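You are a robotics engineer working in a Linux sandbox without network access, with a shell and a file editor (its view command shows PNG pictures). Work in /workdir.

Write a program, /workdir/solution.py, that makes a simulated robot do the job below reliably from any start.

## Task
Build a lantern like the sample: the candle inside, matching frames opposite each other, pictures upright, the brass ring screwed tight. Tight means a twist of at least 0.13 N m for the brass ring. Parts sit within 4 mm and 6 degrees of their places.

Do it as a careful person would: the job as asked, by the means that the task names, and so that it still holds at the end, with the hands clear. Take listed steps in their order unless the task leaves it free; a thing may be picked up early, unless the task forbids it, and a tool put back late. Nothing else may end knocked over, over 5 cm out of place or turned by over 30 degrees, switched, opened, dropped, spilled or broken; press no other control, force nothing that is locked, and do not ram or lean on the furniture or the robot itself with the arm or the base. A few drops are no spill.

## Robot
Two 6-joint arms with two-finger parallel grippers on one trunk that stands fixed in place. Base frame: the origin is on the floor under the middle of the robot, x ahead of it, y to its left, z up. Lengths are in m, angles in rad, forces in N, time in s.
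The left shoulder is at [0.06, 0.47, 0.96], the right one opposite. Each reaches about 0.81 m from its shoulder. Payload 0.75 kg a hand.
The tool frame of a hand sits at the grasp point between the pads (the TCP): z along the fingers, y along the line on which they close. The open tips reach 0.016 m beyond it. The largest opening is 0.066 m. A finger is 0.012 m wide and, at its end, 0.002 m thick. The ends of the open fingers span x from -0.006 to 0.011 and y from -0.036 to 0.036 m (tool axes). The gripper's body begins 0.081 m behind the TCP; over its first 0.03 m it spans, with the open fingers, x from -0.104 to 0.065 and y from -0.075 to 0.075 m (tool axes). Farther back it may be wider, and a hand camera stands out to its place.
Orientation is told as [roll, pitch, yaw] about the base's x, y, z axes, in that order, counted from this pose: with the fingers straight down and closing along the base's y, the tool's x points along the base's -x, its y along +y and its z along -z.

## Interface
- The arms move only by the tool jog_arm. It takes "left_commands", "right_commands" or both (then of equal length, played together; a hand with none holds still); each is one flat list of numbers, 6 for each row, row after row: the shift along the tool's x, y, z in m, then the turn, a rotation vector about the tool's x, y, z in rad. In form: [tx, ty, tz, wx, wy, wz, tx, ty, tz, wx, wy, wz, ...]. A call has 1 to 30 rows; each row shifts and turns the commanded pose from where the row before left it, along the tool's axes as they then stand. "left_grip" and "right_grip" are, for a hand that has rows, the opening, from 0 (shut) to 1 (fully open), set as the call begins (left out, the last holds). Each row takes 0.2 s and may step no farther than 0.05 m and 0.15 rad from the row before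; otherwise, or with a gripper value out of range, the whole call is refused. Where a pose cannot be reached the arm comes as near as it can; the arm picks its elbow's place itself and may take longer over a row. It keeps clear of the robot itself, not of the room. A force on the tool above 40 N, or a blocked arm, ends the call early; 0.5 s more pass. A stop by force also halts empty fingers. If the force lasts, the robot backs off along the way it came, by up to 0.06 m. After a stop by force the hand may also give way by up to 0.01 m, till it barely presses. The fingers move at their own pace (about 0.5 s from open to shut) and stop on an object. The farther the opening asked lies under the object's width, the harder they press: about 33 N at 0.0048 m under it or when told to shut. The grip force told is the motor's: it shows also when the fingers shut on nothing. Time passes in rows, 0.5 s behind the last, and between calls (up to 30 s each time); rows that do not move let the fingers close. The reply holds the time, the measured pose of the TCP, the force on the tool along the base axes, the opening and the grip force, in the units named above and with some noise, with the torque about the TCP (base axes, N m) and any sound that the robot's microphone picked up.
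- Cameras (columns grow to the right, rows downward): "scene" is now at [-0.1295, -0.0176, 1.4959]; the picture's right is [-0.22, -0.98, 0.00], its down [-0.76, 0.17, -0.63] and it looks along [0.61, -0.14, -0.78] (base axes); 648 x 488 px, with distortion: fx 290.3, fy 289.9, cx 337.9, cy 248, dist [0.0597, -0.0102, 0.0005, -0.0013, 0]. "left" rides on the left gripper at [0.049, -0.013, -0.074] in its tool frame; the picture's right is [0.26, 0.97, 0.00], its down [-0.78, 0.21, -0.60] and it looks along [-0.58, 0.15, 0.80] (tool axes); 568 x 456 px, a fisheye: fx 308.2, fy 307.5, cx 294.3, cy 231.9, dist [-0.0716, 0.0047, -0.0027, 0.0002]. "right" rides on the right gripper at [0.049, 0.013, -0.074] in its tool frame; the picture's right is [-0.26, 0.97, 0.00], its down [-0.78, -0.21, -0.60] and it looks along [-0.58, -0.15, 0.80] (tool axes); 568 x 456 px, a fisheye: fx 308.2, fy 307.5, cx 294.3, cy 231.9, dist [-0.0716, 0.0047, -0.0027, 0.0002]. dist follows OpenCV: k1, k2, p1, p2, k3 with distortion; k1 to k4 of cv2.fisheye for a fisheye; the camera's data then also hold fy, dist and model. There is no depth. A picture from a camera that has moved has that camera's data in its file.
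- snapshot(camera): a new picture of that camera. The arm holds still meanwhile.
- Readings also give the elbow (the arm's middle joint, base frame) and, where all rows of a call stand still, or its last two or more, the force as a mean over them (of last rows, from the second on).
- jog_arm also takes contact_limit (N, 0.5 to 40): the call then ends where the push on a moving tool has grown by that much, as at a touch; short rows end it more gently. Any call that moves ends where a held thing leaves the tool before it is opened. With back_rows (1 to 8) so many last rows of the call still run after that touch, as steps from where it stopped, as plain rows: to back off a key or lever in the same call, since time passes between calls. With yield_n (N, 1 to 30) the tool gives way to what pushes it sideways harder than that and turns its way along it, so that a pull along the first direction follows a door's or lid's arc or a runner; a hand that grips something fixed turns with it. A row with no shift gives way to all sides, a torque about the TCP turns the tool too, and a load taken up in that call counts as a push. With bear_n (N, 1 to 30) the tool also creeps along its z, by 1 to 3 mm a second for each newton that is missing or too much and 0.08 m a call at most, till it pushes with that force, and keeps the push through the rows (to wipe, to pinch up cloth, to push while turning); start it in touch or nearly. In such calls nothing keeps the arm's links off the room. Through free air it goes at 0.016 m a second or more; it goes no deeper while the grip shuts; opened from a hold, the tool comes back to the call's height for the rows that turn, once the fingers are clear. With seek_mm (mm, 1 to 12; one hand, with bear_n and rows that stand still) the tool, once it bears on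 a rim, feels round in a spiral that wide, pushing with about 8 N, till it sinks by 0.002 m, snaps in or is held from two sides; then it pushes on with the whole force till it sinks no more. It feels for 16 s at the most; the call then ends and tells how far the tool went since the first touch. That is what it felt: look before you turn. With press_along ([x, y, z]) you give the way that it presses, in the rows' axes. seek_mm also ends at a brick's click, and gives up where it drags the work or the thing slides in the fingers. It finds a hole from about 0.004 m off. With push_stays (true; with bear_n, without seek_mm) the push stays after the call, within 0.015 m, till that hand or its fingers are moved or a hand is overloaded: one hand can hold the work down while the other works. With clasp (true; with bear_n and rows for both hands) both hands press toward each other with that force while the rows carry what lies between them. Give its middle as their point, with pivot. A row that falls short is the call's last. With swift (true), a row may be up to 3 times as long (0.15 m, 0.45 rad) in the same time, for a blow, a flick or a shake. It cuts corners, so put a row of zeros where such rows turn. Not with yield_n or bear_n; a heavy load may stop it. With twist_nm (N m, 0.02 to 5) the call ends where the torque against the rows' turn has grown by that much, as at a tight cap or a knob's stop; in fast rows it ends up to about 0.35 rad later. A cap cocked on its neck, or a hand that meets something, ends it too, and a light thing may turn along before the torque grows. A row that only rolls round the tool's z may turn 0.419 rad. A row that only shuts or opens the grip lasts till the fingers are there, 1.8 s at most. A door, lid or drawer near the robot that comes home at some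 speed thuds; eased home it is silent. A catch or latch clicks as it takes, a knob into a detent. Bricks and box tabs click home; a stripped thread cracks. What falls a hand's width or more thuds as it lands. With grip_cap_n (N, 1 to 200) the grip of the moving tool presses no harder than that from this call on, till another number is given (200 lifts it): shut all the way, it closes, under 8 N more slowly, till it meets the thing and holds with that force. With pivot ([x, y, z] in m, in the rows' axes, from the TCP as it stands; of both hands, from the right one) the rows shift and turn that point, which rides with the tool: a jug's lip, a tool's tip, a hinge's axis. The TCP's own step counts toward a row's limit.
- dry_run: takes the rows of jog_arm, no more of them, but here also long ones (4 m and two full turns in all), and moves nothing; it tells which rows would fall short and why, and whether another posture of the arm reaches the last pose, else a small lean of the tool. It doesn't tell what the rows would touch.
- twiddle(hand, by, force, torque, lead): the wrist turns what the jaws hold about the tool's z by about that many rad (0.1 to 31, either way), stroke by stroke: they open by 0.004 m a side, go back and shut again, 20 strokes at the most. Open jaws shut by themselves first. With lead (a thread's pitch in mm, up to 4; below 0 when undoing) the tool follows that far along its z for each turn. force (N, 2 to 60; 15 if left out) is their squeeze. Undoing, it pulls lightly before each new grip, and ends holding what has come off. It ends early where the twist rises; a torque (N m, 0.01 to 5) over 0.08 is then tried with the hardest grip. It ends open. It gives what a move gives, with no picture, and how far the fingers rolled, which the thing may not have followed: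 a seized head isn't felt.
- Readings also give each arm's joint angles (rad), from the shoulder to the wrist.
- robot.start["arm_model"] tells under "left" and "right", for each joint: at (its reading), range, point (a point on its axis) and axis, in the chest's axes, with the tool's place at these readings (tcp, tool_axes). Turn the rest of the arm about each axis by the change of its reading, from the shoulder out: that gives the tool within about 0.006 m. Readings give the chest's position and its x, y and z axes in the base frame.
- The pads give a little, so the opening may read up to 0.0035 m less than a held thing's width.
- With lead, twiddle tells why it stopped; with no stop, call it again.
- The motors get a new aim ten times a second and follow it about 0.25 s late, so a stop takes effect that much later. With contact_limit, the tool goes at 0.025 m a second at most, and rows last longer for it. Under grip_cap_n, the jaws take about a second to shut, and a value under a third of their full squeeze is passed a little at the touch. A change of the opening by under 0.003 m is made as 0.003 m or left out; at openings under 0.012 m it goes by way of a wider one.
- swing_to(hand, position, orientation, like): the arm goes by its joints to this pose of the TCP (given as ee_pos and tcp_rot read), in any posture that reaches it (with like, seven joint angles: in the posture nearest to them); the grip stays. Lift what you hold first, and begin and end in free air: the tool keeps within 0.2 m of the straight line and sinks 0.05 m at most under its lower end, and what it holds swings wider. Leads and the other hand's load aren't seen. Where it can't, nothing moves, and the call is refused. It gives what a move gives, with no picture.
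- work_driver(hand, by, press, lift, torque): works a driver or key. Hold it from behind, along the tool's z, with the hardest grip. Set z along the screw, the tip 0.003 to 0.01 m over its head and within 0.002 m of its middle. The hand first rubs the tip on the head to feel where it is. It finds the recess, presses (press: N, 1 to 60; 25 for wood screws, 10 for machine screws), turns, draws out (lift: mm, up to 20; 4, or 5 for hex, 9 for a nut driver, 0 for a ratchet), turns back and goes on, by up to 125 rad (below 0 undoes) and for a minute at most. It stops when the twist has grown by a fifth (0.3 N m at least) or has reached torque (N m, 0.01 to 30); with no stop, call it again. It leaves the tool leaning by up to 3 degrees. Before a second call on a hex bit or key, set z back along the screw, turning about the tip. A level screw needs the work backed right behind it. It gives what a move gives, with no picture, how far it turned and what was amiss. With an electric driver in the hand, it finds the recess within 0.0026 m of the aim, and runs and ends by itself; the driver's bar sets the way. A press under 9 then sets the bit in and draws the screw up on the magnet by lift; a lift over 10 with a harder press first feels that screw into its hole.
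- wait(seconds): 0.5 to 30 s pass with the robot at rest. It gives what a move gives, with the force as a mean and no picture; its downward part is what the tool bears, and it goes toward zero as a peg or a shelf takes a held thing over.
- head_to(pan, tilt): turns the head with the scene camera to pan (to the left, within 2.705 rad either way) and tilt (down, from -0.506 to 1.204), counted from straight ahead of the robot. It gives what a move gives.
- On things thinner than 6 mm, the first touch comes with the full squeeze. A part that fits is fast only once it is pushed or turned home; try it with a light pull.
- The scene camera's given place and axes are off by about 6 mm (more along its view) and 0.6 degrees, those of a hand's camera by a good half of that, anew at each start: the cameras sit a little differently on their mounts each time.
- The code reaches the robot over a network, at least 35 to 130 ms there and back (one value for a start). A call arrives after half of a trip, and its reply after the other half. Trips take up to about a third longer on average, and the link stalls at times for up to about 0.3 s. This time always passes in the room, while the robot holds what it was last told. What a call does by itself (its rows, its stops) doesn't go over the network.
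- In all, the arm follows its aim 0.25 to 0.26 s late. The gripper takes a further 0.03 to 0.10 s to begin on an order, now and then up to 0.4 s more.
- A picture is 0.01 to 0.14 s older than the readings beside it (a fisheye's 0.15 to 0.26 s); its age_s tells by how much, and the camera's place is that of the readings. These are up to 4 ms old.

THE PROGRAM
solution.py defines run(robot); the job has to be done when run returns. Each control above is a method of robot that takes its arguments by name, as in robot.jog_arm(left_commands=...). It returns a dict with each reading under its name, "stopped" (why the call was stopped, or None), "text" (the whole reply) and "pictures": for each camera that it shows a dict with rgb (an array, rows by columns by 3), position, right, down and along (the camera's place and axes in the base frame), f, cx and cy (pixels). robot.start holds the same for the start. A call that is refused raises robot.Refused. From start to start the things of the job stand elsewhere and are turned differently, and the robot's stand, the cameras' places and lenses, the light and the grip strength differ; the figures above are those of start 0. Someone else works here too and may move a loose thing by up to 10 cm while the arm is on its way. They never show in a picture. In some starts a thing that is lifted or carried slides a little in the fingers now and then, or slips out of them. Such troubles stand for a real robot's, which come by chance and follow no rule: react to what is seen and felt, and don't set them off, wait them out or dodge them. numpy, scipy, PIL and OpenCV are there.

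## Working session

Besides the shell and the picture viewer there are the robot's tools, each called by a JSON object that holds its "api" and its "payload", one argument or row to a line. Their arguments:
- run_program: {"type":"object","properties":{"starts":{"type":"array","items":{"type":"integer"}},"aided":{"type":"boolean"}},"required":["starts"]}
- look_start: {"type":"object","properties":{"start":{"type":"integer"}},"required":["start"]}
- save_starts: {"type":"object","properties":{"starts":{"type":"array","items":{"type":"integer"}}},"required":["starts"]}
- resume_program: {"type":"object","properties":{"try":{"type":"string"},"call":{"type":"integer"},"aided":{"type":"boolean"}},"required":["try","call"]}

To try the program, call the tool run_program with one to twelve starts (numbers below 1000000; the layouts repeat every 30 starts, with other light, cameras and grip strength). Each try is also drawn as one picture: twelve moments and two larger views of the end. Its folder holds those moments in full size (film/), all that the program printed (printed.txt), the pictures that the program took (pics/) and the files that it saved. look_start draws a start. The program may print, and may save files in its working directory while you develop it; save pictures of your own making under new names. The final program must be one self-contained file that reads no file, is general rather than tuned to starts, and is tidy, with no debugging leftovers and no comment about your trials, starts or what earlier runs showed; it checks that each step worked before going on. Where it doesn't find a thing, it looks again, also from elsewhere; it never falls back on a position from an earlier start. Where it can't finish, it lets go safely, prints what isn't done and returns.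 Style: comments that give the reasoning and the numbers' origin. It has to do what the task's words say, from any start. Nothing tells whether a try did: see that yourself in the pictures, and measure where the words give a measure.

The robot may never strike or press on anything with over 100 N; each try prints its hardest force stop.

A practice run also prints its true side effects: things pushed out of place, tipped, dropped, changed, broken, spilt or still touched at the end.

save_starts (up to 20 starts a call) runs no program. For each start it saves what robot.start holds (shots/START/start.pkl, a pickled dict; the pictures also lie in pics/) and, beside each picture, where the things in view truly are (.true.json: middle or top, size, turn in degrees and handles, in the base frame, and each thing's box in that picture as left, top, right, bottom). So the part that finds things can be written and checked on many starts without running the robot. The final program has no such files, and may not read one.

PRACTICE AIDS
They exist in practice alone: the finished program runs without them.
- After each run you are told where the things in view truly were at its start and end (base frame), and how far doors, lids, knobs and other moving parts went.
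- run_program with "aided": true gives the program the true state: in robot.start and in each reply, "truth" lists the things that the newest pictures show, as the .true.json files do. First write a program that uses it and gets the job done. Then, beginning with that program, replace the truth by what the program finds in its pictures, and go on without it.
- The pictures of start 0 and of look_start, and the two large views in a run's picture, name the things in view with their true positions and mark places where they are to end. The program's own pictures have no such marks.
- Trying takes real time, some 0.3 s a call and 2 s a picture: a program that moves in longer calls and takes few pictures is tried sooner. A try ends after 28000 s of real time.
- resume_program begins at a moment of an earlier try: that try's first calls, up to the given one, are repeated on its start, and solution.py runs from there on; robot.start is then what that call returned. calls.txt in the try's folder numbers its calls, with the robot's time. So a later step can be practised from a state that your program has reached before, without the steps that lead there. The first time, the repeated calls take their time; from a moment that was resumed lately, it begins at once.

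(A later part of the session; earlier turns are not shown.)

{"api": "run_program", "payload": {
  "starts": [312,313,314,315,316,317,318,319,320,321,322,323]
}}

```text
start 312: the program ran to its end; ended at 1202 s after 841 calls; force stops 0; side effects: none; picture: runs/034_start312/film.png
truly, at the start (base frame, m): lantern base middle [0.43, -0.089, 0.763], turned -8.0 degrees; square post middle [0.382, 0.084, 0.815], turned -89.0 degrees; tree frame middle [0.38, 0.177, 0.814], turned -89.0 degrees; square post middle [0.434, 0.085, 0.815], turned -89.0 degrees; tree frame middle [0.432, 0.178, 0.814], turned -89.0 degrees; square post middle [0.486, 0.087, 0.815], turned -89.0 degrees; star frame middle [0.484, 0.18, 0.814], turned -89.0 degrees; square post middle [0.538, 0.088, 0.815], turned -89.0 degrees; star frame middle [0.536, 0.181, 0.814], turned -89.0 degrees; cream candle middle [0.485, -0.274, 0.786], turned -93.0 degrees; lantern roof middle [0.439, -0.397, 0.789], turned -93.0 degrees; brass ring middle [0.433, -0.285, 0.764], turned 133.0 degrees; cotton rag middle [0.675, 0.575, 0.753], its own corners [[0.608, 0.635, 0.751], [0.608, 0.628, 0.753], [0.61, 0.629, 0.754], [0.614, 0.633, 0.756]], 27% lying open; lantern parts tray middle [0.441, -0.357, 0.755], turned -93.0 degrees; slotted board middle [0.459, 0.144, 0.759], turned -89.0 degrees
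truly, at the end (base frame, m): lantern base middle [0.389, -0.044, 0.763], turned -10.0 degrees; tree frame middle [0.38, -0.093, 0.821], turned -10.0 degrees; square post middle [0.33, -0.084, 0.822], turned -101.0 degrees; tree frame middle [0.398, 0.005, 0.821], turned -10.0 degrees; square post middle [0.448, -0.004, 0.822], turned -101.0 degrees; star frame middle [0.438, -0.053, 0.821], turned -101.0 degrees; square post middle [0.349, 0.015, 0.822], turned 169.0 degrees; star frame middle [0.34, -0.035, 0.821], turned -101.0 degrees; lantern roof middle [0.388, -0.044, 0.905], turned -11.0 degrees; brass ring middle [0.388, -0.044, 0.954], turned 66.0 degrees; lantern parts tray middle [0.437, -0.357, 0.755], turned -93.0 degrees; sample lantern middle [0.427, -0.613, 0.877], turned -110.0 degrees; slotted board middle [0.459, 0.144, 0.759], turned -89.0 degrees; masking tape scrap middle [0.576, -0.368, 0.751], turned 131.0 degrees
truly, parts that move: bottom right frame tab turns from 0 (shut) to 100 (open) degrees: -0 at the start, -0 to -0 on the way, -0 at the end; bottom left frame tab turns from 0 (shut) to 100 (open) degrees: 92 at the start, 92 to 92 on the way, 92 at the end; lower right frame tab turns from 0 (shut) to 100 (open) degrees: -0 at the start, -0 to -0 on the way, -0 at the end; lower left frame tab turns from 0 (shut) to 100 (open) degrees: 92 at the start, 92 to 92 on the way, 92 at the end; upper left frame tab turns from 0 (shut) to 100 (open) degrees: -0 at the start, -0 to -0 on the way, -0 at the end
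Trying again: the base is not where it was.
The lantern is built.

start 313: the program ran to its end; ended at 1320 s after 898 calls; force stops 0; side effects: none; picture: runs/034_start313/film.png
truly, at the start (base frame, m): lantern base middle [0.32, -0.055, 0.763], turned 81.0 degrees; square post middle [0.257, 0.107, 0.815], turned -90.0 degrees; tree frame middle [0.258, 0.2, 0.814], turned -90.0 degrees; square post middle [0.309, 0.107, 0.815], turned -90.0 degrees; tree frame middle [0.31, 0.2, 0.814], turned -90.0 degrees; square post middle [0.361, 0.106, 0.815], turned -90.0 degrees; star frame middle [0.362, 0.199, 0.814], turned -90.0 degrees; square post middle [0.413, 0.106, 0.815], turned -90.0 degrees; star frame middle [0.414, 0.199, 0.814], turned -90.0 degrees; cream candle middle [0.355, -0.221, 0.786], turned -116.0 degrees; lantern roof middle [0.346, -0.341, 0.789], turned -93.0 degrees; brass ring middle [0.283, -0.201, 0.764], turned 135.0 degrees; slotted board middle [0.335, 0.165, 0.759], turned -90.0 degrees; masking tape scrap middle [0.493, 0.221, 0.752], turned -155.0 degrees; lantern parts tray middle [0.348, -0.301, 0.755], turned -93.0 degrees; masking tape scrap middle [0.476, -0.318, 0.751], turned 131.0 degrees
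truly, at the end (base frame, m): lantern base middle [0.326, -0.016, 0.763], turned 81.0 degrees; tree frame middle [0.318, -0.066, 0.821], turned -9.0 degrees; square post middle [0.269, -0.058, 0.822], turned -98.0 degrees; tree frame middle [0.334, 0.034, 0.821], turned -9.0 degrees; square post middle [0.383, 0.026, 0.822], turned -8.0 degrees; star frame middle [0.375, -0.023, 0.821], turned -99.0 degrees; square post middle [0.284, 0.041, 0.822], turned 172.0 degrees; star frame middle [0.277, -0.008, 0.821], turned -98.0 degrees; cream candle middle [0.326, -0.015, 0.794], turned -85.0 degrees; lantern roof middle [0.326, -0.015, 0.905], turned -8.0 degrees; brass ring middle [0.326, -0.015, 0.954], turned -115.0 degrees; lantern parts tray middle [0.344, -0.308, 0.755], turned -95.0 degrees; sample lantern middle [0.352, -0.548, 0.877], turned -73.0 degrees; slotted board middle [0.335, 0.165, 0.759], turned -90.0 degrees; masking tape scrap middle [0.476, -0.318, 0.751], turned 131.0 degrees; masking tape scrap middle [0.493, 0.221, 0.752], turned -155.0 degrees
truly, parts that move: lower left frame tab turns from 0 (shut) to 100 (open) degrees: 92 at the start, 92 to 92 on the way, 92 at the end; bottom left frame tab turns from 0 (shut) to 100 (open) degrees: 92 at the start, 92 to 92 on the way, 92 at the end; bottom right frame tab turns from 0 (shut) to 100 (open) degrees: -0 at the start, -0 to -0 on the way, -0 at the end
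Trying again: the left arm stopped in row 6 (left hand): the held thing left the tool; the commanded pose is now the measured one.
The lantern is built.

start 314: the program ran to its end; ended at 1141 s after 788 calls; force stops 0; side effects: none; picture: runs/034_start314/film.png
truly, at the start (base frame, m): lantern base middle [0.479, 0.037, 0.763], turned 33.0 degrees; square post middle [0.385, 0.194, 0.815], turned -86.0 degrees; tree frame middle [0.379, 0.286, 0.814], turned -86.0 degrees; square post middle [0.437, 0.197, 0.815], turned -86.0 degrees; tree frame middle [0.431, 0.29, 0.814], turned -86.0 degrees; square post middle [0.489, 0.201, 0.815], turned -86.0 degrees; star frame middle [0.483, 0.293, 0.814], turned -86.0 degrees; square post middle [0.541, 0.204, 0.815], turned -86.0 degrees; star frame middle [0.535, 0.297, 0.814], turned -86.0 degrees; cream candle middle [0.439, -0.131, 0.786], turned -164.0 degrees; lantern roof middle [0.431, -0.249, 0.789], turned -90.0 degrees; brass ring middle [0.391, -0.124, 0.78], turned -90.0 degrees; lantern parts tray middle [0.431, -0.209, 0.755], turned -90.0 degrees; slotted board middle [0.459, 0.257, 0.759], turned -86.0 degrees; masking tape scrap middle [0.576, -0.268, 0.751], turned 131.0 degrees; masking tape scrap middle [0.593, 0.271, 0.752], turned -155.0 degrees
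truly, at the end (base frame, m): lantern base middle [0.407, 0.041, 0.763], turned -8.0 degrees; tree frame middle [0.4, -0.008, 0.821], turned -8.0 degrees; square post middle [0.35, -0.001, 0.822], turned 172.0 degrees; tree frame middle [0.414, 0.09, 0.821], turned -8.0 degrees; square post middle [0.464, 0.083, 0.822], turned -98.0 degrees; star frame middle [0.457, 0.034, 0.821], turned -98.0 degrees; square post middle [0.365, 0.097, 0.822], turned -98.0 degrees; star frame middle [0.358, 0.048, 0.821], turned -98.0 degrees; lantern roof middle [0.406, 0.042, 0.905], turned -8.0 degrees; brass ring middle [0.406, 0.042, 0.954], turned 69.0 degrees; sample lantern middle [0.469, -0.508, 0.877], turned -91.0 degrees; lantern parts tray middle [0.429, -0.21, 0.755], turned -90.0 degrees; slotted board middle [0.459, 0.257, 0.759], turned -86.0 degrees; masking tape scrap middle [0.576, -0.268, 0.751], turned 131.0 degrees; masking tape scrap middle [0.593, 0.271, 0.752], turned -155.0 degrees
truly, parts that move: bottom left frame tab turns from 0 (shut) to 100 (open) degrees: 92 at the start, 92 to 92 on the way, 92 at the end; bottom right frame tab turns from 0 (shut) to 100 (open) degrees: -0 at the start, -0 to -0 on the way, -0 at the end; lower right frame tab turns from 0 (shut) to 100 (open) degrees: -0 at the start, -0 to -0 on the way, -0 at the end; lower left frame tab turns from 0 (shut) to 100 (open) degrees: 92 at the start, 92 to 92 on the way, 92 at the end
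The lantern is built.

start 315: the program ran to its end; ended at 1118 s after 797 calls; force stops 0; side effects: none; picture: runs/034_start315/film.png
truly, at the start (base frame, m): lantern base middle [0.332, 0.008, 0.763], turned 77.0 degrees; square post middle [0.256, 0.171, 0.815], turned -94.0 degrees; tree frame middle [0.262, 0.263, 0.814], turned -94.0 degrees; square post middle [0.308, 0.167, 0.815], turned -94.0 degrees; tree frame middle [0.314, 0.26, 0.814], turned -94.0 degrees; square post middle [0.36, 0.164, 0.815], turned -94.0 degrees; star frame middle [0.366, 0.256, 0.814], turned -94.0 degrees; square post middle [0.411, 0.16, 0.815], turned -94.0 degrees; star frame middle [0.418, 0.253, 0.814], turned -94.0 degrees; cream candle middle [0.371, -0.173, 0.786], turned -50.0 degrees; lantern roof middle [0.357, -0.286, 0.789], turned -88.0 degrees; brass ring middle [0.312, -0.163, 0.78], turned -88.0 degrees; masking tape scrap middle [0.493, 0.271, 0.752], turned -155.0 degrees; masking tape strip middle [0.582, 0.413, 0.762], its own corners [[0.518, 0.441, 0.75], [0.645, 0.432, 0.751], [0.645, 0.432, 0.774], [0.518, 0.441, 0.773]], 17% lying open; slotted board middle [0.337, 0.223, 0.759], turned -94.0 degrees; masking tape roll middle [0.59, 0.455, 0.762], turned -70.0 degrees
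truly, at the end (base frame, m): lantern base middle [0.334, 0.037, 0.763], turned 80.0 degrees; tree frame middle [0.325, -0.012, 0.821], turned -10.0 degrees; square post middle [0.276, -0.004, 0.822], turned -100.0 degrees; tree frame middle [0.342, 0.086, 0.821], turned -10.0 degrees; square post middle [0.392, 0.078, 0.822], turned -100.0 degrees; star frame middle [0.383, 0.028, 0.821], turned -99.0 degrees; square post middle [0.293, 0.094, 0.822], turned 170.0 degrees; star frame middle [0.284, 0.045, 0.821], turned -100.0 degrees; cream candle middle [0.333, 0.037, 0.794], turned -44.0 degrees; lantern roof middle [0.335, 0.038, 0.905], turned -10.0 degrees; brass ring middle [0.335, 0.038, 0.954], turned 60.0 degrees; sample lantern middle [0.366, -0.508, 0.877], turned -107.0 degrees; lantern parts tray middle [0.352, -0.247, 0.755], turned -89.0 degrees; slotted board middle [0.338, 0.223, 0.759], turned -94.0 degrees; masking tape scrap middle [0.476, -0.268, 0.751], turned 131.0 degrees; masking tape scrap middle [0.493, 0.271, 0.752], turned -155.0 degrees
truly, parts that move: bottom left frame tab turns from 0 (shut) to 100 (open) degrees: 92 at the start, 92 to 92 on the way, 92 at the end; bottom right frame tab turns from 0 (shut) to 100 (open) degrees: -0 at the start, -0 to -0 on the way, -0 at the end; lower right frame tab turns from 0 (shut) to 100 (open) degrees: -0 at the start, -0 to -0 on the way, -0 at the end; lower left frame tab turns from 0 (shut) to 100 (open) degrees: 92 at the start, 92 to 92 on the way, 92 at the end
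The lantern is built.

start 316: the program ran to its end; ended at 1249 s after 842 calls; force stops 0; side effects: none; picture: runs/034_start316/film.png
truly, at the start (base frame, m): lantern base middle [0.37, -0.063, 0.763], turned -18.0 degrees; square post middle [0.274, 0.102, 0.815], turned -95.0 degrees; tree frame middle [0.283, 0.194, 0.814], turned -95.0 degrees; square post middle [0.326, 0.097, 0.815], turned -95.0 degrees; tree frame middle [0.334, 0.19, 0.814], turned -95.0 degrees; square post middle [0.378, 0.093, 0.815], turned -95.0 degrees; star frame middle [0.386, 0.185, 0.814], turned -95.0 degrees; square post middle [0.43, 0.088, 0.815], turned -95.0 degrees; star frame middle [0.438, 0.181, 0.814], turned -95.0 degrees; cream candle middle [0.388, -0.221, 0.786], turned -93.0 degrees; lantern roof middle [0.341, -0.343, 0.789], turned -93.0 degrees; brass ring middle [0.315, -0.204, 0.764], turned -83.0 degrees; slotted board middle [0.357, 0.153, 0.759], turned -95.0 degrees; lantern parts tray middle [0.344, -0.303, 0.755], turned -93.0 degrees; masking tape scrap middle [0.476, -0.318, 0.751], turned 131.0 degrees; masking tape scrap middle [0.493, 0.221, 0.752], turned -155.0 degrees
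truly, at the end (base frame, m): lantern base middle [0.328, -0.027, 0.763], turned -10.0 degrees; tree frame middle [0.32, -0.076, 0.821], turned -10.0 degrees; square post middle [0.27, -0.067, 0.822], turned -100.0 degrees; tree frame middle [0.337, 0.022, 0.821], turned -10.0 degrees; square post middle [0.387, 0.012, 0.822], turned -100.0 degrees; star frame middle [0.377, -0.036, 0.821], turned -100.0 degrees; square post middle [0.288, 0.031, 0.822], turned 170.0 degrees; star frame middle [0.279, -0.018, 0.821], turned -101.0 degrees; lantern roof middle [0.328, -0.026, 0.905], turned -10.0 degrees; brass ring middle [0.328, -0.026, 0.954], turned 62.0 degrees; lantern parts tray middle [0.336, -0.315, 0.755], turned -94.0 degrees; sample lantern middle [0.36, -0.567, 0.877], turned -104.0 degrees; masking tape scrap middle [0.476, -0.318, 0.751], turned 131.0 degrees; slotted board middle [0.357, 0.153, 0.759], turned -95.0 degrees; masking tape scrap middle [0.493, 0.221, 0.752], turned -155.0 degrees; masking tape strip middle [0.582, 0.363, 0.762], its own corners [[0.518, 0.391, 0.75], [0.645, 0.382, 0.751], [0.645, 0.382, 0.774], [0.518, 0.391, 0.773]], 17% lying open
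truly, parts that move: bottom right frame tab turns from 0 (shut) to 100 (open) degrees: -0 at the start, -0 to -0 on the way, -0 at the end; lower right frame tab turns from 0 (shut) to 100 (open) degrees: -0 at the start, -0 to -0 on the way, -0 at the end; bottom left frame tab turns from 0 (shut) to 100 (open) degrees: 92 at the start, 92 to 92 on the way, 92 at the end; lower left frame tab turns from 0 (shut) to 100 (open) degrees: 92 at the start, 92 to 92 on the way, 92 at the end
The lantern is built.

start 317: the program ran to its end; ended at 1247 s after 861 calls; force stops 0; side effects: none; picture: runs/034_start317/film.png
truly, at the start (base frame, m): lantern base middle [0.343, -0.103, 0.763], turned 107.0 degrees; square post middle [0.272, 0.085, 0.815], turned -81.0 degrees; tree frame middle [0.257, 0.177, 0.814], turned -81.0 degrees; square post middle [0.323, 0.093, 0.815], turned -81.0 degrees; tree frame middle [0.309, 0.185, 0.814], turned -81.0 degrees; square post middle [0.375, 0.101, 0.815], turned -81.0 degrees; star frame middle [0.36, 0.193, 0.814], turned -81.0 degrees; square post middle [0.426, 0.109, 0.815], turned -81.0 degrees; star frame middle [0.412, 0.201, 0.814], turned -81.0 degrees; cream candle middle [0.383, -0.277, 0.786], turned -87.0 degrees; lantern roof middle [0.349, -0.404, 0.789], turned -87.0 degrees; brass ring middle [0.321, -0.26, 0.766], turned -163.0 degrees; slotted board middle [0.34, 0.154, 0.759], turned -81.0 degrees; masking tape scrap middle [0.493, 0.171, 0.752], turned -155.0 degrees; lantern parts tray middle [0.347, -0.364, 0.755], turned -87.0 degrees; masking tape scrap middle [0.476, -0.368, 0.751], turned 131.0 degrees
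truly, at the end (base frame, m): lantern base middle [0.326, -0.04, 0.763], turned 80.0 degrees; tree frame middle [0.317, -0.089, 0.821], turned -10.0 degrees; square post middle [0.268, -0.08, 0.822], turned -100.0 degrees; tree frame middle [0.335, 0.009, 0.821], turned -10.0 degrees; square post middle [0.384, 0.0, 0.822], turned -10.0 degrees; star frame middle [0.375, -0.048, 0.821], turned -100.0 degrees; square post middle [0.286, 0.017, 0.822], turned -100.0 degrees; star frame middle [0.277, -0.031, 0.821], turned -100.0 degrees; cream candle middle [0.325, -0.04, 0.794], turned -63.0 degrees; lantern roof middle [0.327, -0.039, 0.905], turned -10.0 degrees; brass ring middle [0.327, -0.039, 0.954], turned 56.0 degrees; lantern parts tray middle [0.345, -0.364, 0.755], turned -87.0 degrees; slotted board middle [0.34, 0.154, 0.759], turned -81.0 degrees; masking tape scrap middle [0.476, -0.368, 0.751], turned 131.0 degrees; sample lantern middle [0.393, -0.629, 0.877], turned -88.0 degrees; masking tape scrap middle [0.493, 0.171, 0.752], turned -155.0 degrees
truly, parts that move: lower left frame tab turns from 0 (shut) to 100 (open) degrees: 92 at the start, 92 to 92 on the way, 92 at the end; bottom right frame tab turns from 0 (shut) to 100 (open) degrees: -0 at the start, -0 to -0 on the way, -0 at the end; lower right frame tab turns from 0 (shut) to 100 (open) degrees: -0 at the start, -0 to -0 on the way, -0 at the end; bottom left frame tab turns from 0 (shut) to 100 (open) degrees: 92 at the start, 92 to 92 on the way, 92 at the end; upper left frame tab turns from 0 (shut) to 100 (open) degrees: -0 at the start, -0 to -0 on the way, -0 at the end
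The lantern is built.

start 318: the program ran to its end; ended at 1195 s after 842 calls; force stops 0; side effects: none; picture: runs/034_start318/film.png
truly, at the start (base frame, m): lantern base middle [0.345, 0.052, 0.763], turned 164.0 degrees; square post middle [0.283, 0.215, 0.815], turned -86.0 degrees; tree frame middle [0.276, 0.308, 0.814], turned -86.0 degrees; square post middle [0.334, 0.219, 0.815], turned -86.0 degrees; tree frame middle [0.328, 0.311, 0.814], turned -86.0 degrees; square post middle [0.386, 0.222, 0.815], turned -86.0 degrees; star frame middle [0.38, 0.315, 0.814], turned -86.0 degrees; square post middle [0.438, 0.226, 0.815], turned -86.0 degrees; star frame middle [0.432, 0.318, 0.814], turned -86.0 degrees; cream candle middle [0.317, -0.123, 0.786], turned -91.0 degrees; lantern roof middle [0.331, -0.259, 0.789], turned -87.0 degrees; brass ring middle [0.247, -0.137, 0.766], turned -49.0 degrees; lantern parts tray middle [0.329, -0.219, 0.755], turned -87.0 degrees; slotted board middle [0.357, 0.278, 0.759], turned -86.0 degrees; masking tape scrap middle [0.476, -0.218, 0.751], turned 131.0 degrees; masking tape scrap middle [0.493, 0.321, 0.752], turned -155.0 degrees
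truly, at the end (base frame, m): lantern base middle [0.331, 0.037, 0.763], turned 170.0 degrees; tree frame middle [0.322, -0.012, 0.821], turned -10.0 degrees; square post middle [0.273, -0.003, 0.822], turned -101.0 degrees; tree frame middle [0.34, 0.087, 0.821], turned -11.0 degrees; square post middle [0.389, 0.078, 0.822], turned -101.0 degrees; star frame middle [0.38, 0.029, 0.821], turned -100.0 degrees; square post middle [0.292, 0.096, 0.822], turned 170.0 degrees; star frame middle [0.282, 0.046, 0.821], turned -101.0 degrees; cream candle middle [0.332, 0.037, 0.794], turned -78.0 degrees; lantern roof middle [0.33, 0.039, 0.905], turned -10.0 degrees; brass ring middle [0.33, 0.039, 0.954], turned 57.0 degrees; sample lantern middle [0.373, -0.47, 0.877], turned -81.0 degrees; slotted board middle [0.356, 0.278, 0.759], turned -86.0 degrees; lantern parts tray middle [0.328, -0.225, 0.755], turned -87.0 degrees; masking tape scrap middle [0.493, 0.321, 0.752], turned -155.0 degrees; masking tape scrap middle [0.476, -0.218, 0.751], turned 131.0 degrees
truly, parts that move: bottom left frame tab turns from 0 (shut) to 100 (open) degrees: 92 at the start, 92 to 92 on the way, 92 at the end; bottom right frame tab turns from 0 (shut) to 100 (open) degrees: -0 at the start, -0 to -0 on the way, -0 at the end; lower left frame tab turns from 0 (shut) to 100 (open) degrees: 92 at the start, 92 to 92 on the way, 92 at the end; lower right frame tab turns from 0 (shut) to 100 (open) degrees: -0 at the start, -0 to -0 on the way, -0 at the end
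The lantern is built.

start 319: the program ran to its end; ended at 1233 s after 855 calls; force stops 0; side effects: none; picture: runs/034_start319/film.png
truly, at the start (base frame, m): lantern base middle [0.363, 0.076, 0.763], turned 112.0 degrees; square post middle [0.29, 0.238, 0.815], turned -87.0 degrees; tree frame middle [0.285, 0.331, 0.814], turned -87.0 degrees; square post middle [0.342, 0.241, 0.815], turned -87.0 degrees; tree frame middle [0.337, 0.334, 0.814], turned -87.0 degrees; square post middle [0.394, 0.244, 0.815], turned -87.0 degrees; star frame middle [0.389, 0.337, 0.814], turned -87.0 degrees; square post middle [0.446, 0.247, 0.815], turned -87.0 degrees; star frame middle [0.441, 0.339, 0.814], turned -87.0 degrees; cream candle middle [0.384, -0.178, 0.786], turned -21.0 degrees; lantern roof middle [0.359, -0.299, 0.789], turned -93.0 degrees; brass ring middle [0.298, -0.19, 0.764], turned 46.0 degrees; slotted board middle [0.365, 0.3, 0.759], turned -87.0 degrees; lantern parts tray middle [0.361, -0.259, 0.755], turned -93.0 degrees; masking tape scrap middle [0.493, 0.271, 0.752], turned -155.0 degrees; masking tape scrap middle [0.476, -0.268, 0.751], turned 131.0 degrees
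truly, at the end (base frame, m): lantern base middle [0.333, 0.045, 0.763], turned 83.0 degrees; tree frame middle [0.327, -0.005, 0.821], turned -7.0 degrees; square post middle [0.277, 0.002, 0.822], turned 173.0 degrees; tree frame middle [0.339, 0.095, 0.821], turned -7.0 degrees; square post middle [0.389, 0.088, 0.822], turned -97.0 degrees; star frame middle [0.382, 0.038, 0.821], turned -97.0 degrees; square post middle [0.29, 0.101, 0.822], turned 173.0 degrees; star frame middle [0.283, 0.052, 0.821], turned -97.0 degrees; cream candle middle [0.333, 0.045, 0.794], turned -7.0 degrees; lantern roof middle [0.332, 0.046, 0.905], turned -7.0 degrees; brass ring middle [0.332, 0.046, 0.954], turned 67.0 degrees; sample lantern middle [0.34, -0.514, 0.877], turned -58.0 degrees; slotted board middle [0.365, 0.3, 0.759], turned -87.0 degrees; lantern parts tray middle [0.358, -0.261, 0.755], turned -93.0 degrees; masking tape scrap middle [0.476, -0.268, 0.751], turned 131.0 degrees; masking tape scrap middle [0.493, 0.271, 0.752], turned -155.0 degrees
truly, parts that move: bottom left frame tab turns from 0 (shut) to 100 (open) degrees: 92 at the start, 92 to 92 on the way, 92 at the end; lower right frame tab turns from 0 (shut) to 100 (open) degrees: -0 at the start, -0 to -0 on the way, -0 at the end; bottom right frame tab turns from 0 (shut) to 100 (open) degrees: -0 at the start, -0 to -0 on the way, -0 at the end; lower left frame tab turns from 0 (shut) to 100 (open) degrees: 92 at the start, 92 to 92 on the way, 92 at the end
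The lantern is built.

start 320: the program ran to its end; ended at 1217 s after 816 calls; force stops 0; side effects: none; picture: runs/034_start320/film.png
truly, at the start (base frame, m): lantern base middle [0.475, -0.059, 0.763], turned -102.0 degrees; square post middle [0.412, 0.099, 0.815], turned -87.0 degrees; tree frame middle [0.407, 0.192, 0.814], turned -87.0 degrees; square post middle [0.464, 0.101, 0.815], turned -87.0 degrees; tree frame middle [0.459, 0.194, 0.814], turned -87.0 degrees; square post middle [0.516, 0.104, 0.815], turned -87.0 degrees; star frame middle [0.511, 0.197, 0.814], turned -87.0 degrees; square post middle [0.568, 0.107, 0.815], turned -87.0 degrees; star frame middle [0.563, 0.2, 0.814], turned -87.0 degrees; cream candle middle [0.525, -0.237, 0.786], turned 119.0 degrees; lantern roof middle [0.489, -0.346, 0.789], turned -94.0 degrees; brass ring middle [0.44, -0.21, 0.764], turned -99.0 degrees; lantern parts tray middle [0.492, -0.306, 0.755], turned -94.0 degrees; masking tape scrap middle [0.626, -0.318, 0.751], turned 131.0 degrees; sample lantern middle [0.529, -0.552, 0.877], turned -94.0 degrees
truly, at the end (base frame, m): lantern base middle [0.422, -0.03, 0.763], turned -99.0 degrees; tree frame middle [0.415, -0.08, 0.821], turned -9.0 degrees; square post middle [0.365, -0.072, 0.822], turned 172.0 degrees; tree frame middle [0.43, 0.019, 0.821], turned -8.0 degrees; square post middle [0.479, 0.012, 0.822], turned -99.0 degrees; star frame middle [0.472, -0.038, 0.821], turned -99.0 degrees; square post middle [0.38, 0.027, 0.822], turned -99.0 degrees; star frame middle [0.373, -0.023, 0.821], turned -99.0 degrees; lantern roof middle [0.421, -0.029, 0.905], turned -9.0 degrees; brass ring middle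 [0.421, -0.029, 0.954], turned 74.0 degrees; lantern parts tray middle [0.5, -0.307, 0.755], turned -97.0 degrees; sample lantern middle [0.529, -0.552, 0.877], turned -94.0 degrees; slotted board middle [0.487, 0.161, 0.759], turned -87.0 degrees
truly, parts that move: lower right frame tab turns from 0 (shut) to 100 (open) degrees: -0 at the start, -0 to -0 on the way, -0 at the end; bottom right frame tab turns from 0 (shut) to 100 (open) degrees: -0 at the start, -0 to -0 on the way, -0 at the end; bottom left frame tab turns from 0 (shut) to 100 (open) degrees: 92 at the start, 92 to 92 on the way, 92 at the end; lower left frame tab turns from 0 (shut) to 100 (open) degrees: 92 at the start, 92 to 92 on the way, 92 at the end
The lantern is built.

start 321: the program ran to its end; ended at 1141 s after 819 calls; force stops 0; side effects: none; picture: runs/034_start321/film.png
truly, at the start (base frame, m): lantern base middle [0.348, -0.087, 0.763], turned -15.0 degrees; square post middle [0.266, 0.058, 0.815], turned -83.0 degrees; tree frame middle [0.254, 0.151, 0.814], turned -83.0 degrees; square post middle [0.318, 0.065, 0.815], turned -83.0 degrees; tree frame middle [0.306, 0.157, 0.814], turned -83.0 degrees; square post middle [0.369, 0.072, 0.815], turned -83.0 degrees; star frame middle [0.357, 0.164, 0.814], turned -83.0 degrees; square post middle [0.421, 0.078, 0.815], turned -83.0 degrees; star frame middle [0.409, 0.17, 0.814], turned -83.0 degrees; cream candle middle [0.408, -0.284, 0.786], turned -5.0 degrees; lantern roof middle [0.335, -0.384, 0.789], turned -97.0 degrees; brass ring middle [0.311, -0.255, 0.78], turned -97.0 degrees; slotted board middle [0.336, 0.126, 0.759], turned -83.0 degrees; masking tape scrap middle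 [0.493, 0.171, 0.752], turned -155.0 degrees; lantern parts tray middle [0.34, -0.345, 0.755], turned -97.0 degrees; masking tape strip middle [0.582, 0.313, 0.762], its own corners [[0.518, 0.342, 0.75], [0.645, 0.332, 0.751], [0.645, 0.332, 0.774], [0.518, 0.342, 0.773]], 17% lying open
truly, at the end (base frame, m): lantern base middle [0.328, -0.074, 0.763], turned -10.0 degrees; square post middle [0.368, -0.132, 0.822], turned -100.0 degrees; tree frame middle [0.319, -0.123, 0.821], turned 170.0 degrees; square post middle [0.27, -0.114, 0.822], turned -100.0 degrees; tree frame middle [0.336, -0.025, 0.821], turned -10.0 degrees; square post middle [0.385, -0.033, 0.822], turned -100.0 degrees; star frame middle [0.377, -0.083, 0.821], turned -100.0 degrees; square post middle [0.287, -0.016, 0.822], turned -100.0 degrees; star frame middle [0.279, -0.065, 0.821], turned -100.0 degrees; cream candle middle [0.328, -0.075, 0.794], turned 14.0 degrees; lantern roof middle [0.327, -0.073, 0.905], turned -10.0 degrees; brass ring middle [0.327, -0.073, 0.954], turned 66.0 degrees; lantern parts tray middle [0.332, -0.368, 0.755], turned -103.0 degrees; masking tape scrap middle [0.476, -0.368, 0.751], turned 131.0 degrees; slotted board middle [0.336, 0.126, 0.759], turned -83.0 degrees; sample lantern middle [0.389, -0.629, 0.877], turned -88.0 degrees
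truly, parts that move: upper left frame tab turns from 0 (shut) to 100 (open) degrees: -0 at the start, -0 to -0 on the way, -0 at the end; bottom right frame tab turns from 0 (shut) to 100 (open) degrees: -0 at the start, -0 to -0 on the way, -0 at the end; bottom left frame tab turns from 0 (shut) to 100 (open) degrees: 92 at the start, 92 to 92 on the way, 92 at the end; lower left frame tab turns from 0 (shut) to 100 (open) degrees: 92 at the start, 92 to 92 on the way, 92 at the end; lower right frame tab turns from 0 (shut) to 100 (open) degrees: -0 at the start, -0 to -0 on the way, -0 at the end
The lantern is built.

start 322: the program ran to its end; ended at 1199 s after 837 calls; force stops 0; side effects: none; picture: runs/034_start322/film.png
truly, at the start (base frame, m): lantern base middle [0.468, -0.008, 0.763], turned -86.0 degrees; square post middle [0.416, 0.144, 0.815], turned -88.0 degrees; tree frame middle [0.413, 0.237, 0.814], turned -88.0 degrees; square post middle [0.468, 0.146, 0.815], turned -88.0 degrees; tree frame middle [0.465, 0.239, 0.814], turned -88.0 degrees; square post middle [0.52, 0.147, 0.815], turned -88.0 degrees; star frame middle [0.517, 0.24, 0.814], turned -88.0 degrees; square post middle [0.572, 0.149, 0.815], turned -88.0 degrees; star frame middle [0.569, 0.242, 0.814], turned -88.0 degrees; cream candle middle [0.529, -0.167, 0.786], turned -89.0 degrees; lantern roof middle [0.492, -0.293, 0.789], turned -89.0 degrees; brass ring middle [0.415, -0.177, 0.764], turned -165.0 degrees; lantern parts tray middle [0.491, -0.253, 0.755], turned -89.0 degrees; masking tape scrap middle [0.626, -0.268, 0.751], turned 131.0 degrees; sample lantern middle [0.473, -0.488, 0.877], turned -75.0 degrees; slotted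 board middle [0.492, 0.205, 0.759], turned -88.0 degrees
truly, at the end (base frame, m): lantern base middle [0.424, 0.015, 0.763], turned -99.0 degrees; tree frame middle [0.415, -0.034, 0.821], turned -9.0 degrees; square post middle [0.366, -0.026, 0.822], turned 171.0 degrees; tree frame middle [0.432, 0.064, 0.821], turned -9.0 degrees; square post middle [0.481, 0.056, 0.822], turned -99.0 degrees; star frame middle [0.473, 0.007, 0.821], turned -99.0 degrees; square post middle [0.382, 0.073, 0.822], turned -99.0 degrees; star frame middle [0.374, 0.023, 0.821], turned -99.0 degrees; lantern roof middle [0.423, 0.017, 0.905], turned -9.0 degrees; brass ring middle [0.423, 0.016, 0.954], turned -111.0 degrees; sample lantern middle [0.473, -0.488, 0.877], turned -75.0 degrees; lantern parts tray middle [0.488, -0.26, 0.755], turned -90.0 degrees; slotted board middle [0.492, 0.204, 0.759], turned -88.0 degrees
truly, parts that move: bottom right frame tab turns from 0 (shut) to 100 (open) degrees: -0 at the start, -0 to -0 on the way, -0 at the end; bottom left frame tab turns from 0 (shut) to 100 (open) degrees: 92 at the start, 92 to 92 on the way, 92 at the end; lower left frame tab turns from 0 (shut) to 100 (open) degrees: 92 at the start, 92 to 92 on the way, 92 at the end; lower right frame tab turns from 0 (shut) to 100 (open) degrees: -0 at the start, -0 to -0 on the way, -0 at the end
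Trying again: the jaws have missed the ring.
The lantern is built.

start 323: the program ran to its end; ended at 1173 s after 798 calls; force stops 0; side effects: none; picture: runs/034_start323/film.png
truly, at the start (base frame, m): lantern base middle [0.33, 0.023, 0.763], turned 170.0 degrees; square post middle [0.257, 0.254, 0.815], turned -92.0 degrees; tree frame middle [0.26, 0.347, 0.814], turned -92.0 degrees; square post middle [0.309, 0.252, 0.815], turned -92.0 degrees; tree frame middle [0.312, 0.345, 0.814], turned -92.0 degrees; square post middle [0.361, 0.25, 0.815], turned -92.0 degrees; star frame middle [0.364, 0.343, 0.814], turned -92.0 degrees; square post middle [0.413, 0.248, 0.815], turned -92.0 degrees; star frame middle [0.416, 0.341, 0.814], turned -92.0 degrees; cream candle middle [0.376, -0.12, 0.786], turned -88.0 degrees; lantern roof middle [0.341, -0.246, 0.789], turned -88.0 degrees; brass ring middle [0.296, -0.123, 0.78], turned -88.0 degrees; lantern parts tray middle [0.339, -0.206, 0.755], turned -88.0 degrees; masking tape scrap middle [0.476, -0.218, 0.751], turned 131.0 degrees; slotted board middle [0.337, 0.309, 0.759], turned -92.0 degrees; masking tape scrap middle [0.493, 0.321, 0.752], turned -155.0 degrees
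truly, at the end (base frame, m): lantern base middle [0.328, 0.05, 0.763], turned 171.0 degrees; square post middle [0.369, -0.008, 0.822], turned 171.0 degrees; tree frame middle [0.32, 0.0, 0.821], turned -9.0 degrees; square post middle [0.27, 0.008, 0.822], turned 171.0 degrees; tree frame middle [0.335, 0.099, 0.821], turned -9.0 degrees; square post middle [0.385, 0.091, 0.822], turned -99.0 degrees; star frame middle [0.377, 0.042, 0.821], turned -99.0 degrees; square post middle [0.286, 0.107, 0.822], turned 171.0 degrees; star frame middle [0.278, 0.057, 0.821], turned -99.0 degrees; cream candle middle [0.328, 0.05, 0.794], turned -81.0 degrees; lantern roof middle [0.327, 0.05, 0.905], turned -9.0 degrees; brass ring middle [0.327, 0.05, 0.954], turned 61.0 degrees; sample lantern middle [0.311, -0.446, 0.877], turned -75.0 degrees; slotted board middle [0.337, 0.309, 0.759], turned -92.0 degrees; lantern parts tray middle [0.336, -0.21, 0.755], turned -88.0 degrees; masking tape scrap middle [0.493, 0.321, 0.752], turned -155.0 degrees
truly, parts that move: lower left frame tab turns from 0 (shut) to 100 (open) degrees: 92 at the start, 92 to 92 on the way, 92 at the end; bottom right frame tab turns from 0 (shut) to 100 (open) degrees: -0 at the start, -0 to -0 on the way, -0 at the end; bottom left frame tab turns from 0 (shut) to 100 (open) degrees: 92 at the start, 92 to 92 on the way, 92 at the end
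The lantern is built.
```

```bash
cd /workdir && cmp solution.py bak/final_031.py
```

```text
(no output)
```

{"api": "run_program", "payload": {
  "starts": [324,325,326,327,328,329]
}}

```text
start 324: the program ran to its end; ended at 1249 s after 877 calls; force stops 0; side effects: none; picture: runs/035_start324/film.png
truly, at the start (base frame, m): lantern base middle [0.396, 0.025, 0.763], turned -23.0 degrees; square post middle [0.323, 0.195, 0.815], turned -97.0 degrees; tree frame middle [0.335, 0.287, 0.814], turned -97.0 degrees; square post middle [0.375, 0.188, 0.815], turned -97.0 degrees; tree frame middle [0.386, 0.28, 0.814], turned -97.0 degrees; square post middle [0.426, 0.181, 0.815], turned -97.0 degrees; star frame middle [0.438, 0.274, 0.814], turned -97.0 degrees; square post middle [0.478, 0.175, 0.815], turned -97.0 degrees; star frame middle [0.49, 0.267, 0.814], turned -97.0 degrees; cream candle middle [0.453, -0.144, 0.786], turned -98.0 degrees; lantern roof middle [0.397, -0.263, 0.789], turned -98.0 degrees; brass ring middle [0.374, -0.134, 0.78], turned -98.0 degrees; slotted board middle [0.408, 0.242, 0.759], turned -97.0 degrees; masking tape scrap middle [0.543, 0.271, 0.752], turned -155.0 degrees; lantern parts tray middle [0.402, -0.223, 0.755], turned -98.0 degrees; masking tape strip middle [0.632, 0.413, 0.762], its own corners [[0.568, 0.442, 0.75], [0.695, 0.432, 0.751], [0.695, 0.432, 0.774], [0.568, 0.442, 0.773]], 17% lying open
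truly, at the end (base frame, m): lantern base middle [0.331, 0.038, 0.763], turned -10.0 degrees; tree frame middle [0.323, -0.012, 0.821], turned -10.0 degrees; square post middle [0.274, -0.003, 0.822], turned 170.0 degrees; tree frame middle [0.34, 0.087, 0.821], turned -10.0 degrees; square post middle [0.389, 0.078, 0.822], turned -100.0 degrees; star frame middle [0.381, 0.03, 0.821], turned -100.0 degrees; square post middle [0.291, 0.095, 0.822], turned 170.0 degrees; star frame middle [0.282, 0.046, 0.821], turned -100.0 degrees; lantern roof middle [0.33, 0.039, 0.905], turned -10.0 degrees; brass ring middle [0.33, 0.039, 0.954], turned 73.0 degrees; sample lantern middle [0.383, -0.499, 0.877], turned -73.0 degrees; slotted board middle [0.407, 0.243, 0.759], turned -98.0 degrees; lantern parts tray middle [0.4, -0.226, 0.755], turned -98.0 degrees; masking tape scrap middle [0.526, -0.268, 0.751], turned 131.0 degrees; masking tape scrap middle [0.543, 0.271, 0.752], turned -155.0 degrees
truly, parts that move: bottom left frame tab turns from 0 (shut) to 100 (open) degrees: 92 at the start, 92 to 92 on the way, 92 at the end; bottom right frame tab turns from 0 (shut) to 100 (open) degrees: -0 at the start, -0 to -0 on the way, -0 at the end; lower right frame tab turns from 0 (shut) to 100 (open) degrees: -0 at the start, -0 to -0 on the way, -0 at the end; lower left frame tab turns from 0 (shut) to 100 (open) degrees: 92 at the start, 92 to 92 on the way, 92 at the end
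The lantern is built.

start 325: the program ran to its end; ended at 1110 s after 789 calls; force stops 0; side effects: none; picture: runs/035_start325/film.png
truly, at the start (base frame, m): lantern base middle [0.311, 0.023, 0.763], turned -167.0 degrees; square post middle [0.273, 0.175, 0.815], turned -88.0 degrees; tree frame middle [0.269, 0.268, 0.814], turned -88.0 degrees; square post middle [0.325, 0.177, 0.815], turned -88.0 degrees; tree frame middle [0.321, 0.27, 0.814], turned -88.0 degrees; square post middle [0.377, 0.179, 0.815], turned -88.0 degrees; star frame middle [0.373, 0.272, 0.814], turned -88.0 degrees; square post middle [0.429, 0.181, 0.815], turned -88.0 degrees; star frame middle [0.425, 0.274, 0.814], turned -88.0 degrees; cream candle middle [0.383, -0.145, 0.786], turned -90.0 degrees; lantern roof middle [0.344, -0.27, 0.789], turned -90.0 degrees; brass ring middle [0.303, -0.145, 0.78], turned -90.0 degrees; slotted board middle [0.349, 0.236, 0.759], turned -88.0 degrees; masking tape scrap middle [0.493, 0.271, 0.752], turned -155.0 degrees; lantern parts tray middle [0.344, -0.23, 0.755], turned -90.0 degrees; masking tape strip middle [0.582, 0.413, 0.762], its own corners [[0.518, 0.441, 0.75], [0.645, 0.432, 0.751], [0.645, 0.432, 0.774], [0.518, 0.441, 0.773]], 17% lying open
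truly, at the end (base frame, m): lantern base middle [0.33, 0.037, 0.763], turned 169.0 degrees; tree frame middle [0.321, -0.012, 0.821], turned -11.0 degrees; square post middle [0.272, -0.003, 0.822], turned -100.0 degrees; tree frame middle [0.34, 0.086, 0.821], turned -10.0 degrees; square post middle [0.389, 0.077, 0.822], turned -100.0 degrees; star frame middle [0.379, 0.028, 0.821], turned -100.0 degrees; square post middle [0.29, 0.096, 0.822], turned 170.0 degrees; star frame middle [0.281, 0.046, 0.821], turned -101.0 degrees; lantern roof middle [0.331, 0.038, 0.905], turned -10.0 degrees; brass ring middle [0.331, 0.038, 0.954], turned 60.0 degrees; sample lantern middle [0.339, -0.513, 0.877], turned -104.0 degrees; slotted board middle [0.348, 0.236, 0.759], turned -88.0 degrees; lantern parts tray middle [0.339, -0.231, 0.755], turned -90.0 degrees; masking tape scrap middle [0.476, -0.268, 0.751], turned 131.0 degrees; masking tape scrap middle [0.493, 0.271, 0.752], turned -155.0 degrees; masking tape strip middle [0.582, 0.413, 0.762], its own corners [[0.518, 0.441, 0.75], [0.645, 0.432, 0.751], [0.645, 0.432, 0.774], [0.518, 0.441, 0.773]], 17% lying open
truly, parts that move: bottom left frame tab turns from 0 (shut) to 100 (open) degrees: 92 at the start, 92 to 92 on the way, 92 at the end; lower right frame tab turns from 0 (shut) to 100 (open) degrees: -0 at the start, -0 to -0 on the way, -0 at the end; lower left frame tab turns from 0 (shut) to 100 (open) degrees: 92 at the start, 92 to 92 on the way, 92 at the end; bottom right frame tab turns from 0 (shut) to 100 (open) degrees: -0 at the start, -0 to -0 on the way, -0 at the end
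The lantern is built.

start 326: the program ran to its end; ended at 1165 s after 791 calls; force stops 0; side effects: none; picture: runs/035_start326/film.png
truly, at the start (base frame, m): lantern base middle [0.374, -0.011, 0.763], turned 32.0 degrees; square post middle [0.273, 0.173, 0.815], turned -86.0 degrees; tree frame middle [0.267, 0.266, 0.814], turned -86.0 degrees; square post middle [0.325, 0.177, 0.815], turned -86.0 degrees; tree frame middle [0.319, 0.269, 0.814], turned -86.0 degrees; square post middle [0.377, 0.18, 0.815], turned -86.0 degrees; star frame middle [0.371, 0.273, 0.814], turned -86.0 degrees; square post middle [0.429, 0.183, 0.815], turned -86.0 degrees; star frame middle [0.423, 0.276, 0.814], turned -86.0 degrees; cream candle middle [0.35, -0.17, 0.786], turned 109.0 degrees; lantern roof middle [0.333, -0.31, 0.789], turned -88.0 degrees; brass ring middle [0.289, -0.187, 0.78], turned -88.0 degrees; lantern parts tray middle [0.332, -0.27, 0.755], turned -88.0 degrees; slotted board middle [0.347, 0.236, 0.759], turned -86.0 degrees; masking tape scrap middle [0.476, -0.268, 0.751], turned 131.0 degrees; masking tape scrap middle [0.493, 0.271, 0.752], turned -155.0 degrees
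truly, at the end (base frame, m): lantern base middle [0.335, 0.036, 0.763], turned 80.0 degrees; tree frame middle [0.326, -0.013, 0.821], turned -10.0 degrees; square post middle [0.277, -0.004, 0.822], turned -100.0 degrees; tree frame middle [0.344, 0.085, 0.821], turned -10.0 degrees; square post middle [0.392, 0.076, 0.822], turned -10.0 degrees; star frame middle [0.384, 0.027, 0.821], turned -100.0 degrees; square post middle [0.295, 0.094, 0.822], turned 170.0 degrees; star frame middle [0.286, 0.045, 0.821], turned -100.0 degrees; cream candle middle [0.335, 0.035, 0.794], turned 125.0 degrees; lantern roof middle [0.335, 0.038, 0.905], turned -10.0 degrees; brass ring middle [0.335, 0.038, 0.954], turned 56.0 degrees; sample lantern middle [0.375, -0.527, 0.877], turned -68.0 degrees; lantern parts tray middle [0.328, -0.277, 0.755], turned -90.0 degrees; slotted board middle [0.347, 0.236, 0.759], turned -86.0 degrees; masking tape scrap middle [0.476, -0.268, 0.751], turned 131.0 degrees; masking tape scrap middle [0.493, 0.271, 0.752], turned -155.0 degrees
truly, parts that move: bottom right frame tab turns from 0 (shut) to 100 (open) degrees: -0 at the start, -0 to -0 on the way, -0 at the end; lower right frame tab turns from 0 (shut) to 100 (open) degrees: -0 at the start, -0 to -0 on the way, -0 at the end; bottom left frame tab turns from 0 (shut) to 100 (open) degrees: 92 at the start, 92 to 92 on the way, 92 at the end; lower left frame tab turns from 0 (shut) to 100 (open) degrees: 92 at the start, 92 to 92 on the way, 92 at the end
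The lantern is built.

start 327: the program ran to its end; ended at 1181 s after 809 calls; force stops 0; side effects: none; picture: runs/035_start327/film.png
truly, at the start (base frame, m): lantern base middle [0.534, -0.004, 0.763], turned 160.0 degrees; square post middle [0.419, 0.149, 0.815], turned -90.0 degrees; tree frame middle [0.419, 0.242, 0.814], turned -90.0 degrees; square post middle [0.471, 0.149, 0.815], turned -90.0 degrees; tree frame middle [0.471, 0.242, 0.814], turned -90.0 degrees; square post middle [0.523, 0.149, 0.815], turned -90.0 degrees; star frame middle [0.523, 0.242, 0.814], turned -90.0 degrees; square post middle [0.575, 0.148, 0.815], turned -90.0 degrees; star frame middle [0.575, 0.241, 0.814], turned -90.0 degrees; cream candle middle [0.564, -0.198, 0.786], turned -179.0 degrees; lantern roof middle [0.491, -0.324, 0.789], turned -96.0 degrees; brass ring middle [0.465, -0.196, 0.78], turned -96.0 degrees; lantern parts tray middle [0.496, -0.285, 0.755], turned -96.0 degrees; masking tape scrap middle [0.626, -0.318, 0.751], turned 131.0 degrees; slotted board middle [0.497, 0.207, 0.759], turned -90.0 degrees
truly, at the end (base frame, m): lantern base middle [0.43, 0.033, 0.763], turned 170.0 degrees; tree frame middle [0.421, -0.016, 0.821], turned -9.0 degrees; square post middle [0.373, -0.008, 0.822], turned 171.0 degrees; tree frame middle [0.438, 0.082, 0.821], turned -9.0 degrees; square post middle [0.487, 0.074, 0.822], turned -100.0 degrees; star frame middle [0.479, 0.025, 0.821], turned -100.0 degrees; square post middle [0.389, 0.091, 0.822], turned -100.0 degrees; star frame middle [0.381, 0.041, 0.821], turned -99.0 degrees; cream candle middle [0.431, 0.033, 0.794], turned -150.0 degrees; lantern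 roof middle [0.429, 0.033, 0.905], turned -10.0 degrees; brass ring middle [0.429, 0.033, 0.954], turned 76.0 degrees; lantern parts tray middle [0.49, -0.29, 0.755], turned -98.0 degrees; slotted board middle [0.497, 0.206, 0.759], turned -90.0 degrees; sample lantern middle [0.519, -0.567, 0.877], turned -82.0 degrees
truly, parts that move: bottom right frame tab turns from 0 (shut) to 100 (open) degrees: -0 at the start, -0 to -0 on the way, -0 at the end; bottom left frame tab turns from 0 (shut) to 100 (open) degrees: 92 at the start, 92 to 92 on the way, 92 at the end; lower left frame tab turns from 0 (shut) to 100 (open) degrees: 92 at the start, 92 to 92 on the way, 92 at the end; upper left frame tab turns from 0 (shut) to 100 (open) degrees: -0 at the start, -0 to -0 on the way, -0 at the end
The lantern is built.

start 328: the program ran to its end; ended at 1234 s after 855 calls; force stops 0; side effects: none; picture: runs/035_start328/film.png
truly, at the start (base frame, m): lantern base middle [0.345, 0.009, 0.763], turned 154.0 degrees; square post middle [0.259, 0.2, 0.815], turned -98.0 degrees; tree frame middle [0.272, 0.292, 0.814], turned -98.0 degrees; square post middle [0.31, 0.192, 0.815], turned -98.0 degrees; tree frame middle [0.324, 0.284, 0.814], turned -98.0 degrees; square post middle [0.362, 0.184, 0.815], turned -98.0 degrees; star frame middle [0.375, 0.276, 0.814], turned -98.0 degrees; square post middle [0.413, 0.177, 0.815], turned -98.0 degrees; star frame middle [0.427, 0.269, 0.814], turned -98.0 degrees; cream candle middle [0.379, -0.157, 0.786], turned 80.0 degrees; lantern roof middle [0.363, -0.297, 0.789], turned -86.0 degrees; brass ring middle [0.264, -0.125, 0.759], turned -93.0 degrees; lantern parts tray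 middle [0.361, -0.257, 0.755], turned -86.0 degrees; slotted board middle [0.344, 0.245, 0.759], turned -98.0 degrees; masking tape scrap middle [0.476, -0.268, 0.751], turned 131.0 degrees; masking tape scrap middle [0.493, 0.271, 0.752], turned -155.0 degrees
truly, at the end (base frame, m): lantern base middle [0.327, 0.036, 0.763], turned 170.0 degrees; tree frame middle [0.319, -0.013, 0.821], turned -10.0 degrees; square post middle [0.27, -0.004, 0.822], turned 170.0 degrees; tree frame middle [0.336, 0.085, 0.821], turned -10.0 degrees; square post middle [0.385, 0.077, 0.822], turned -100.0 degrees; star frame middle [0.377, 0.027, 0.821], turned -100.0 degrees; square post middle [0.287, 0.095, 0.822], turned 170.0 degrees; star frame middle [0.278, 0.045, 0.821], turned -100.0 degrees; cream candle middle [0.327, 0.037, 0.794], turned 99.0 degrees; lantern roof middle [0.327, 0.038, 0.905], turned -10.0 degrees; brass ring middle [0.327, 0.038, 0.954], turned 59.0 degrees; sample lantern middle [0.358, -0.508, 0.877], turned -109.0 degrees; lantern parts tray middle [0.359, -0.269, 0.755], turned -91.0 degrees; slotted board middle [0.344, 0.245, 0.759], turned -98.0 degrees; masking tape scrap middle [0.476, -0.268, 0.751], turned 131.0 degrees; masking tape scrap middle [0.493, 0.271, 0.752], turned -155.0 degrees
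truly, parts that move: bottom left frame tab turns from 0 (shut) to 100 (open) degrees: 92 at the start, 92 to 92 on the way, 92 at the end; bottom right frame tab turns from 0 (shut) to 100 (open) degrees: -0 at the start, -0 to -0 on the way, -0 at the end; lower right frame tab turns from 0 (shut) to 100 (open) degrees: -0 at the start, -0 to -0 on the way, -0 at the end; lower left frame tab turns from 0 (shut) to 100 (open) degrees: 92 at the start, 92 to 92 on the way, 92 at the end
Trying again: the right arm stopped in row 2 (right hand): the held thing left the tool; the commanded pose is now the measured one.
The lantern is built.

start 329: the program ran to its end; ended at 1189 s after 842 calls; force stops 0; side effects: none; picture: runs/035_start329/film.png
truly, at the start (base frame, m): lantern base middle [0.339, 0.011, 0.763], turned -39.0 degrees; square post middle [0.258, 0.234, 0.815], turned -100.0 degrees; tree frame middle [0.275, 0.326, 0.814], turned -100.0 degrees; square post middle [0.31, 0.225, 0.815], turned -100.0 degrees; tree frame middle [0.326, 0.317, 0.814], turned -100.0 degrees; square post middle [0.361, 0.216, 0.815], turned -100.0 degrees; star frame middle [0.378, 0.307, 0.814], turned -100.0 degrees; square post middle [0.412, 0.206, 0.815], turned -100.0 degrees; star frame middle [0.429, 0.298, 0.814], turned -100.0 degrees; cream candle middle [0.379, -0.156, 0.786], turned -85.0 degrees; lantern roof middle [0.35, -0.284, 0.789], turned -85.0 degrees; brass ring middle [0.293, -0.145, 0.764], turned -85.0 degrees; lantern parts tray middle [0.347, -0.244, 0.755], turned -85.0 degrees; slotted board middle [0.346, 0.277, 0.759], turned -100.0 degrees; masking tape scrap middle [0.476, -0.268, 0.751], turned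 131.0 degrees; masking tape scrap middle [0.493, 0.271, 0.752], turned -155.0 degrees
truly, at the end (base frame, m): lantern base middle [0.329, 0.035, 0.763], turned -11.0 degrees; tree frame middle [0.32, -0.014, 0.821], turned -11.0 degrees; square post middle [0.271, -0.004, 0.822], turned 169.0 degrees; tree frame middle [0.339, 0.085, 0.821], turned -11.0 degrees; square post middle [0.388, 0.075, 0.822], turned -101.0 degrees; star frame middle [0.379, 0.026, 0.821], turned -101.0 degrees; square post middle [0.29, 0.094, 0.822], turned 169.0 degrees; star frame middle [0.28, 0.045, 0.821], turned -101.0 degrees; cream candle middle [0.33, 0.036, 0.794], turned -80.0 degrees; lantern roof middle [0.329, 0.037, 0.905], turned -11.0 degrees; brass ring middle [0.329, 0.037, 0.954], turned 56.0 degrees; sample lantern middle [0.334, -0.509, 0.877], turned -83.0 degrees; slotted board middle [0.346, 0.279, 0.759], turned -100.0 degrees; lantern parts tray middle [0.345, -0.252, 0.755], turned -89.0 degrees; masking tape scrap middle [0.476, -0.268, 0.751], turned 131.0 degrees; masking tape scrap middle [0.493, 0.271, 0.752], turned -155.0 degrees
truly, parts that move: bottom left frame tab turns from 0 (shut) to 100 (open) degrees: 92 at the start, 92 to 92 on the way, 92 at the end; bottom right frame tab turns from 0 (shut) to 100 (open) degrees: -0 at the start, -0 to -0 on the way, -0 at the end; lower left frame tab turns from 0 (shut) to 100 (open) degrees: 92 at the start, 92 to 92 on the way, 92 at the end
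The lantern is built.
```

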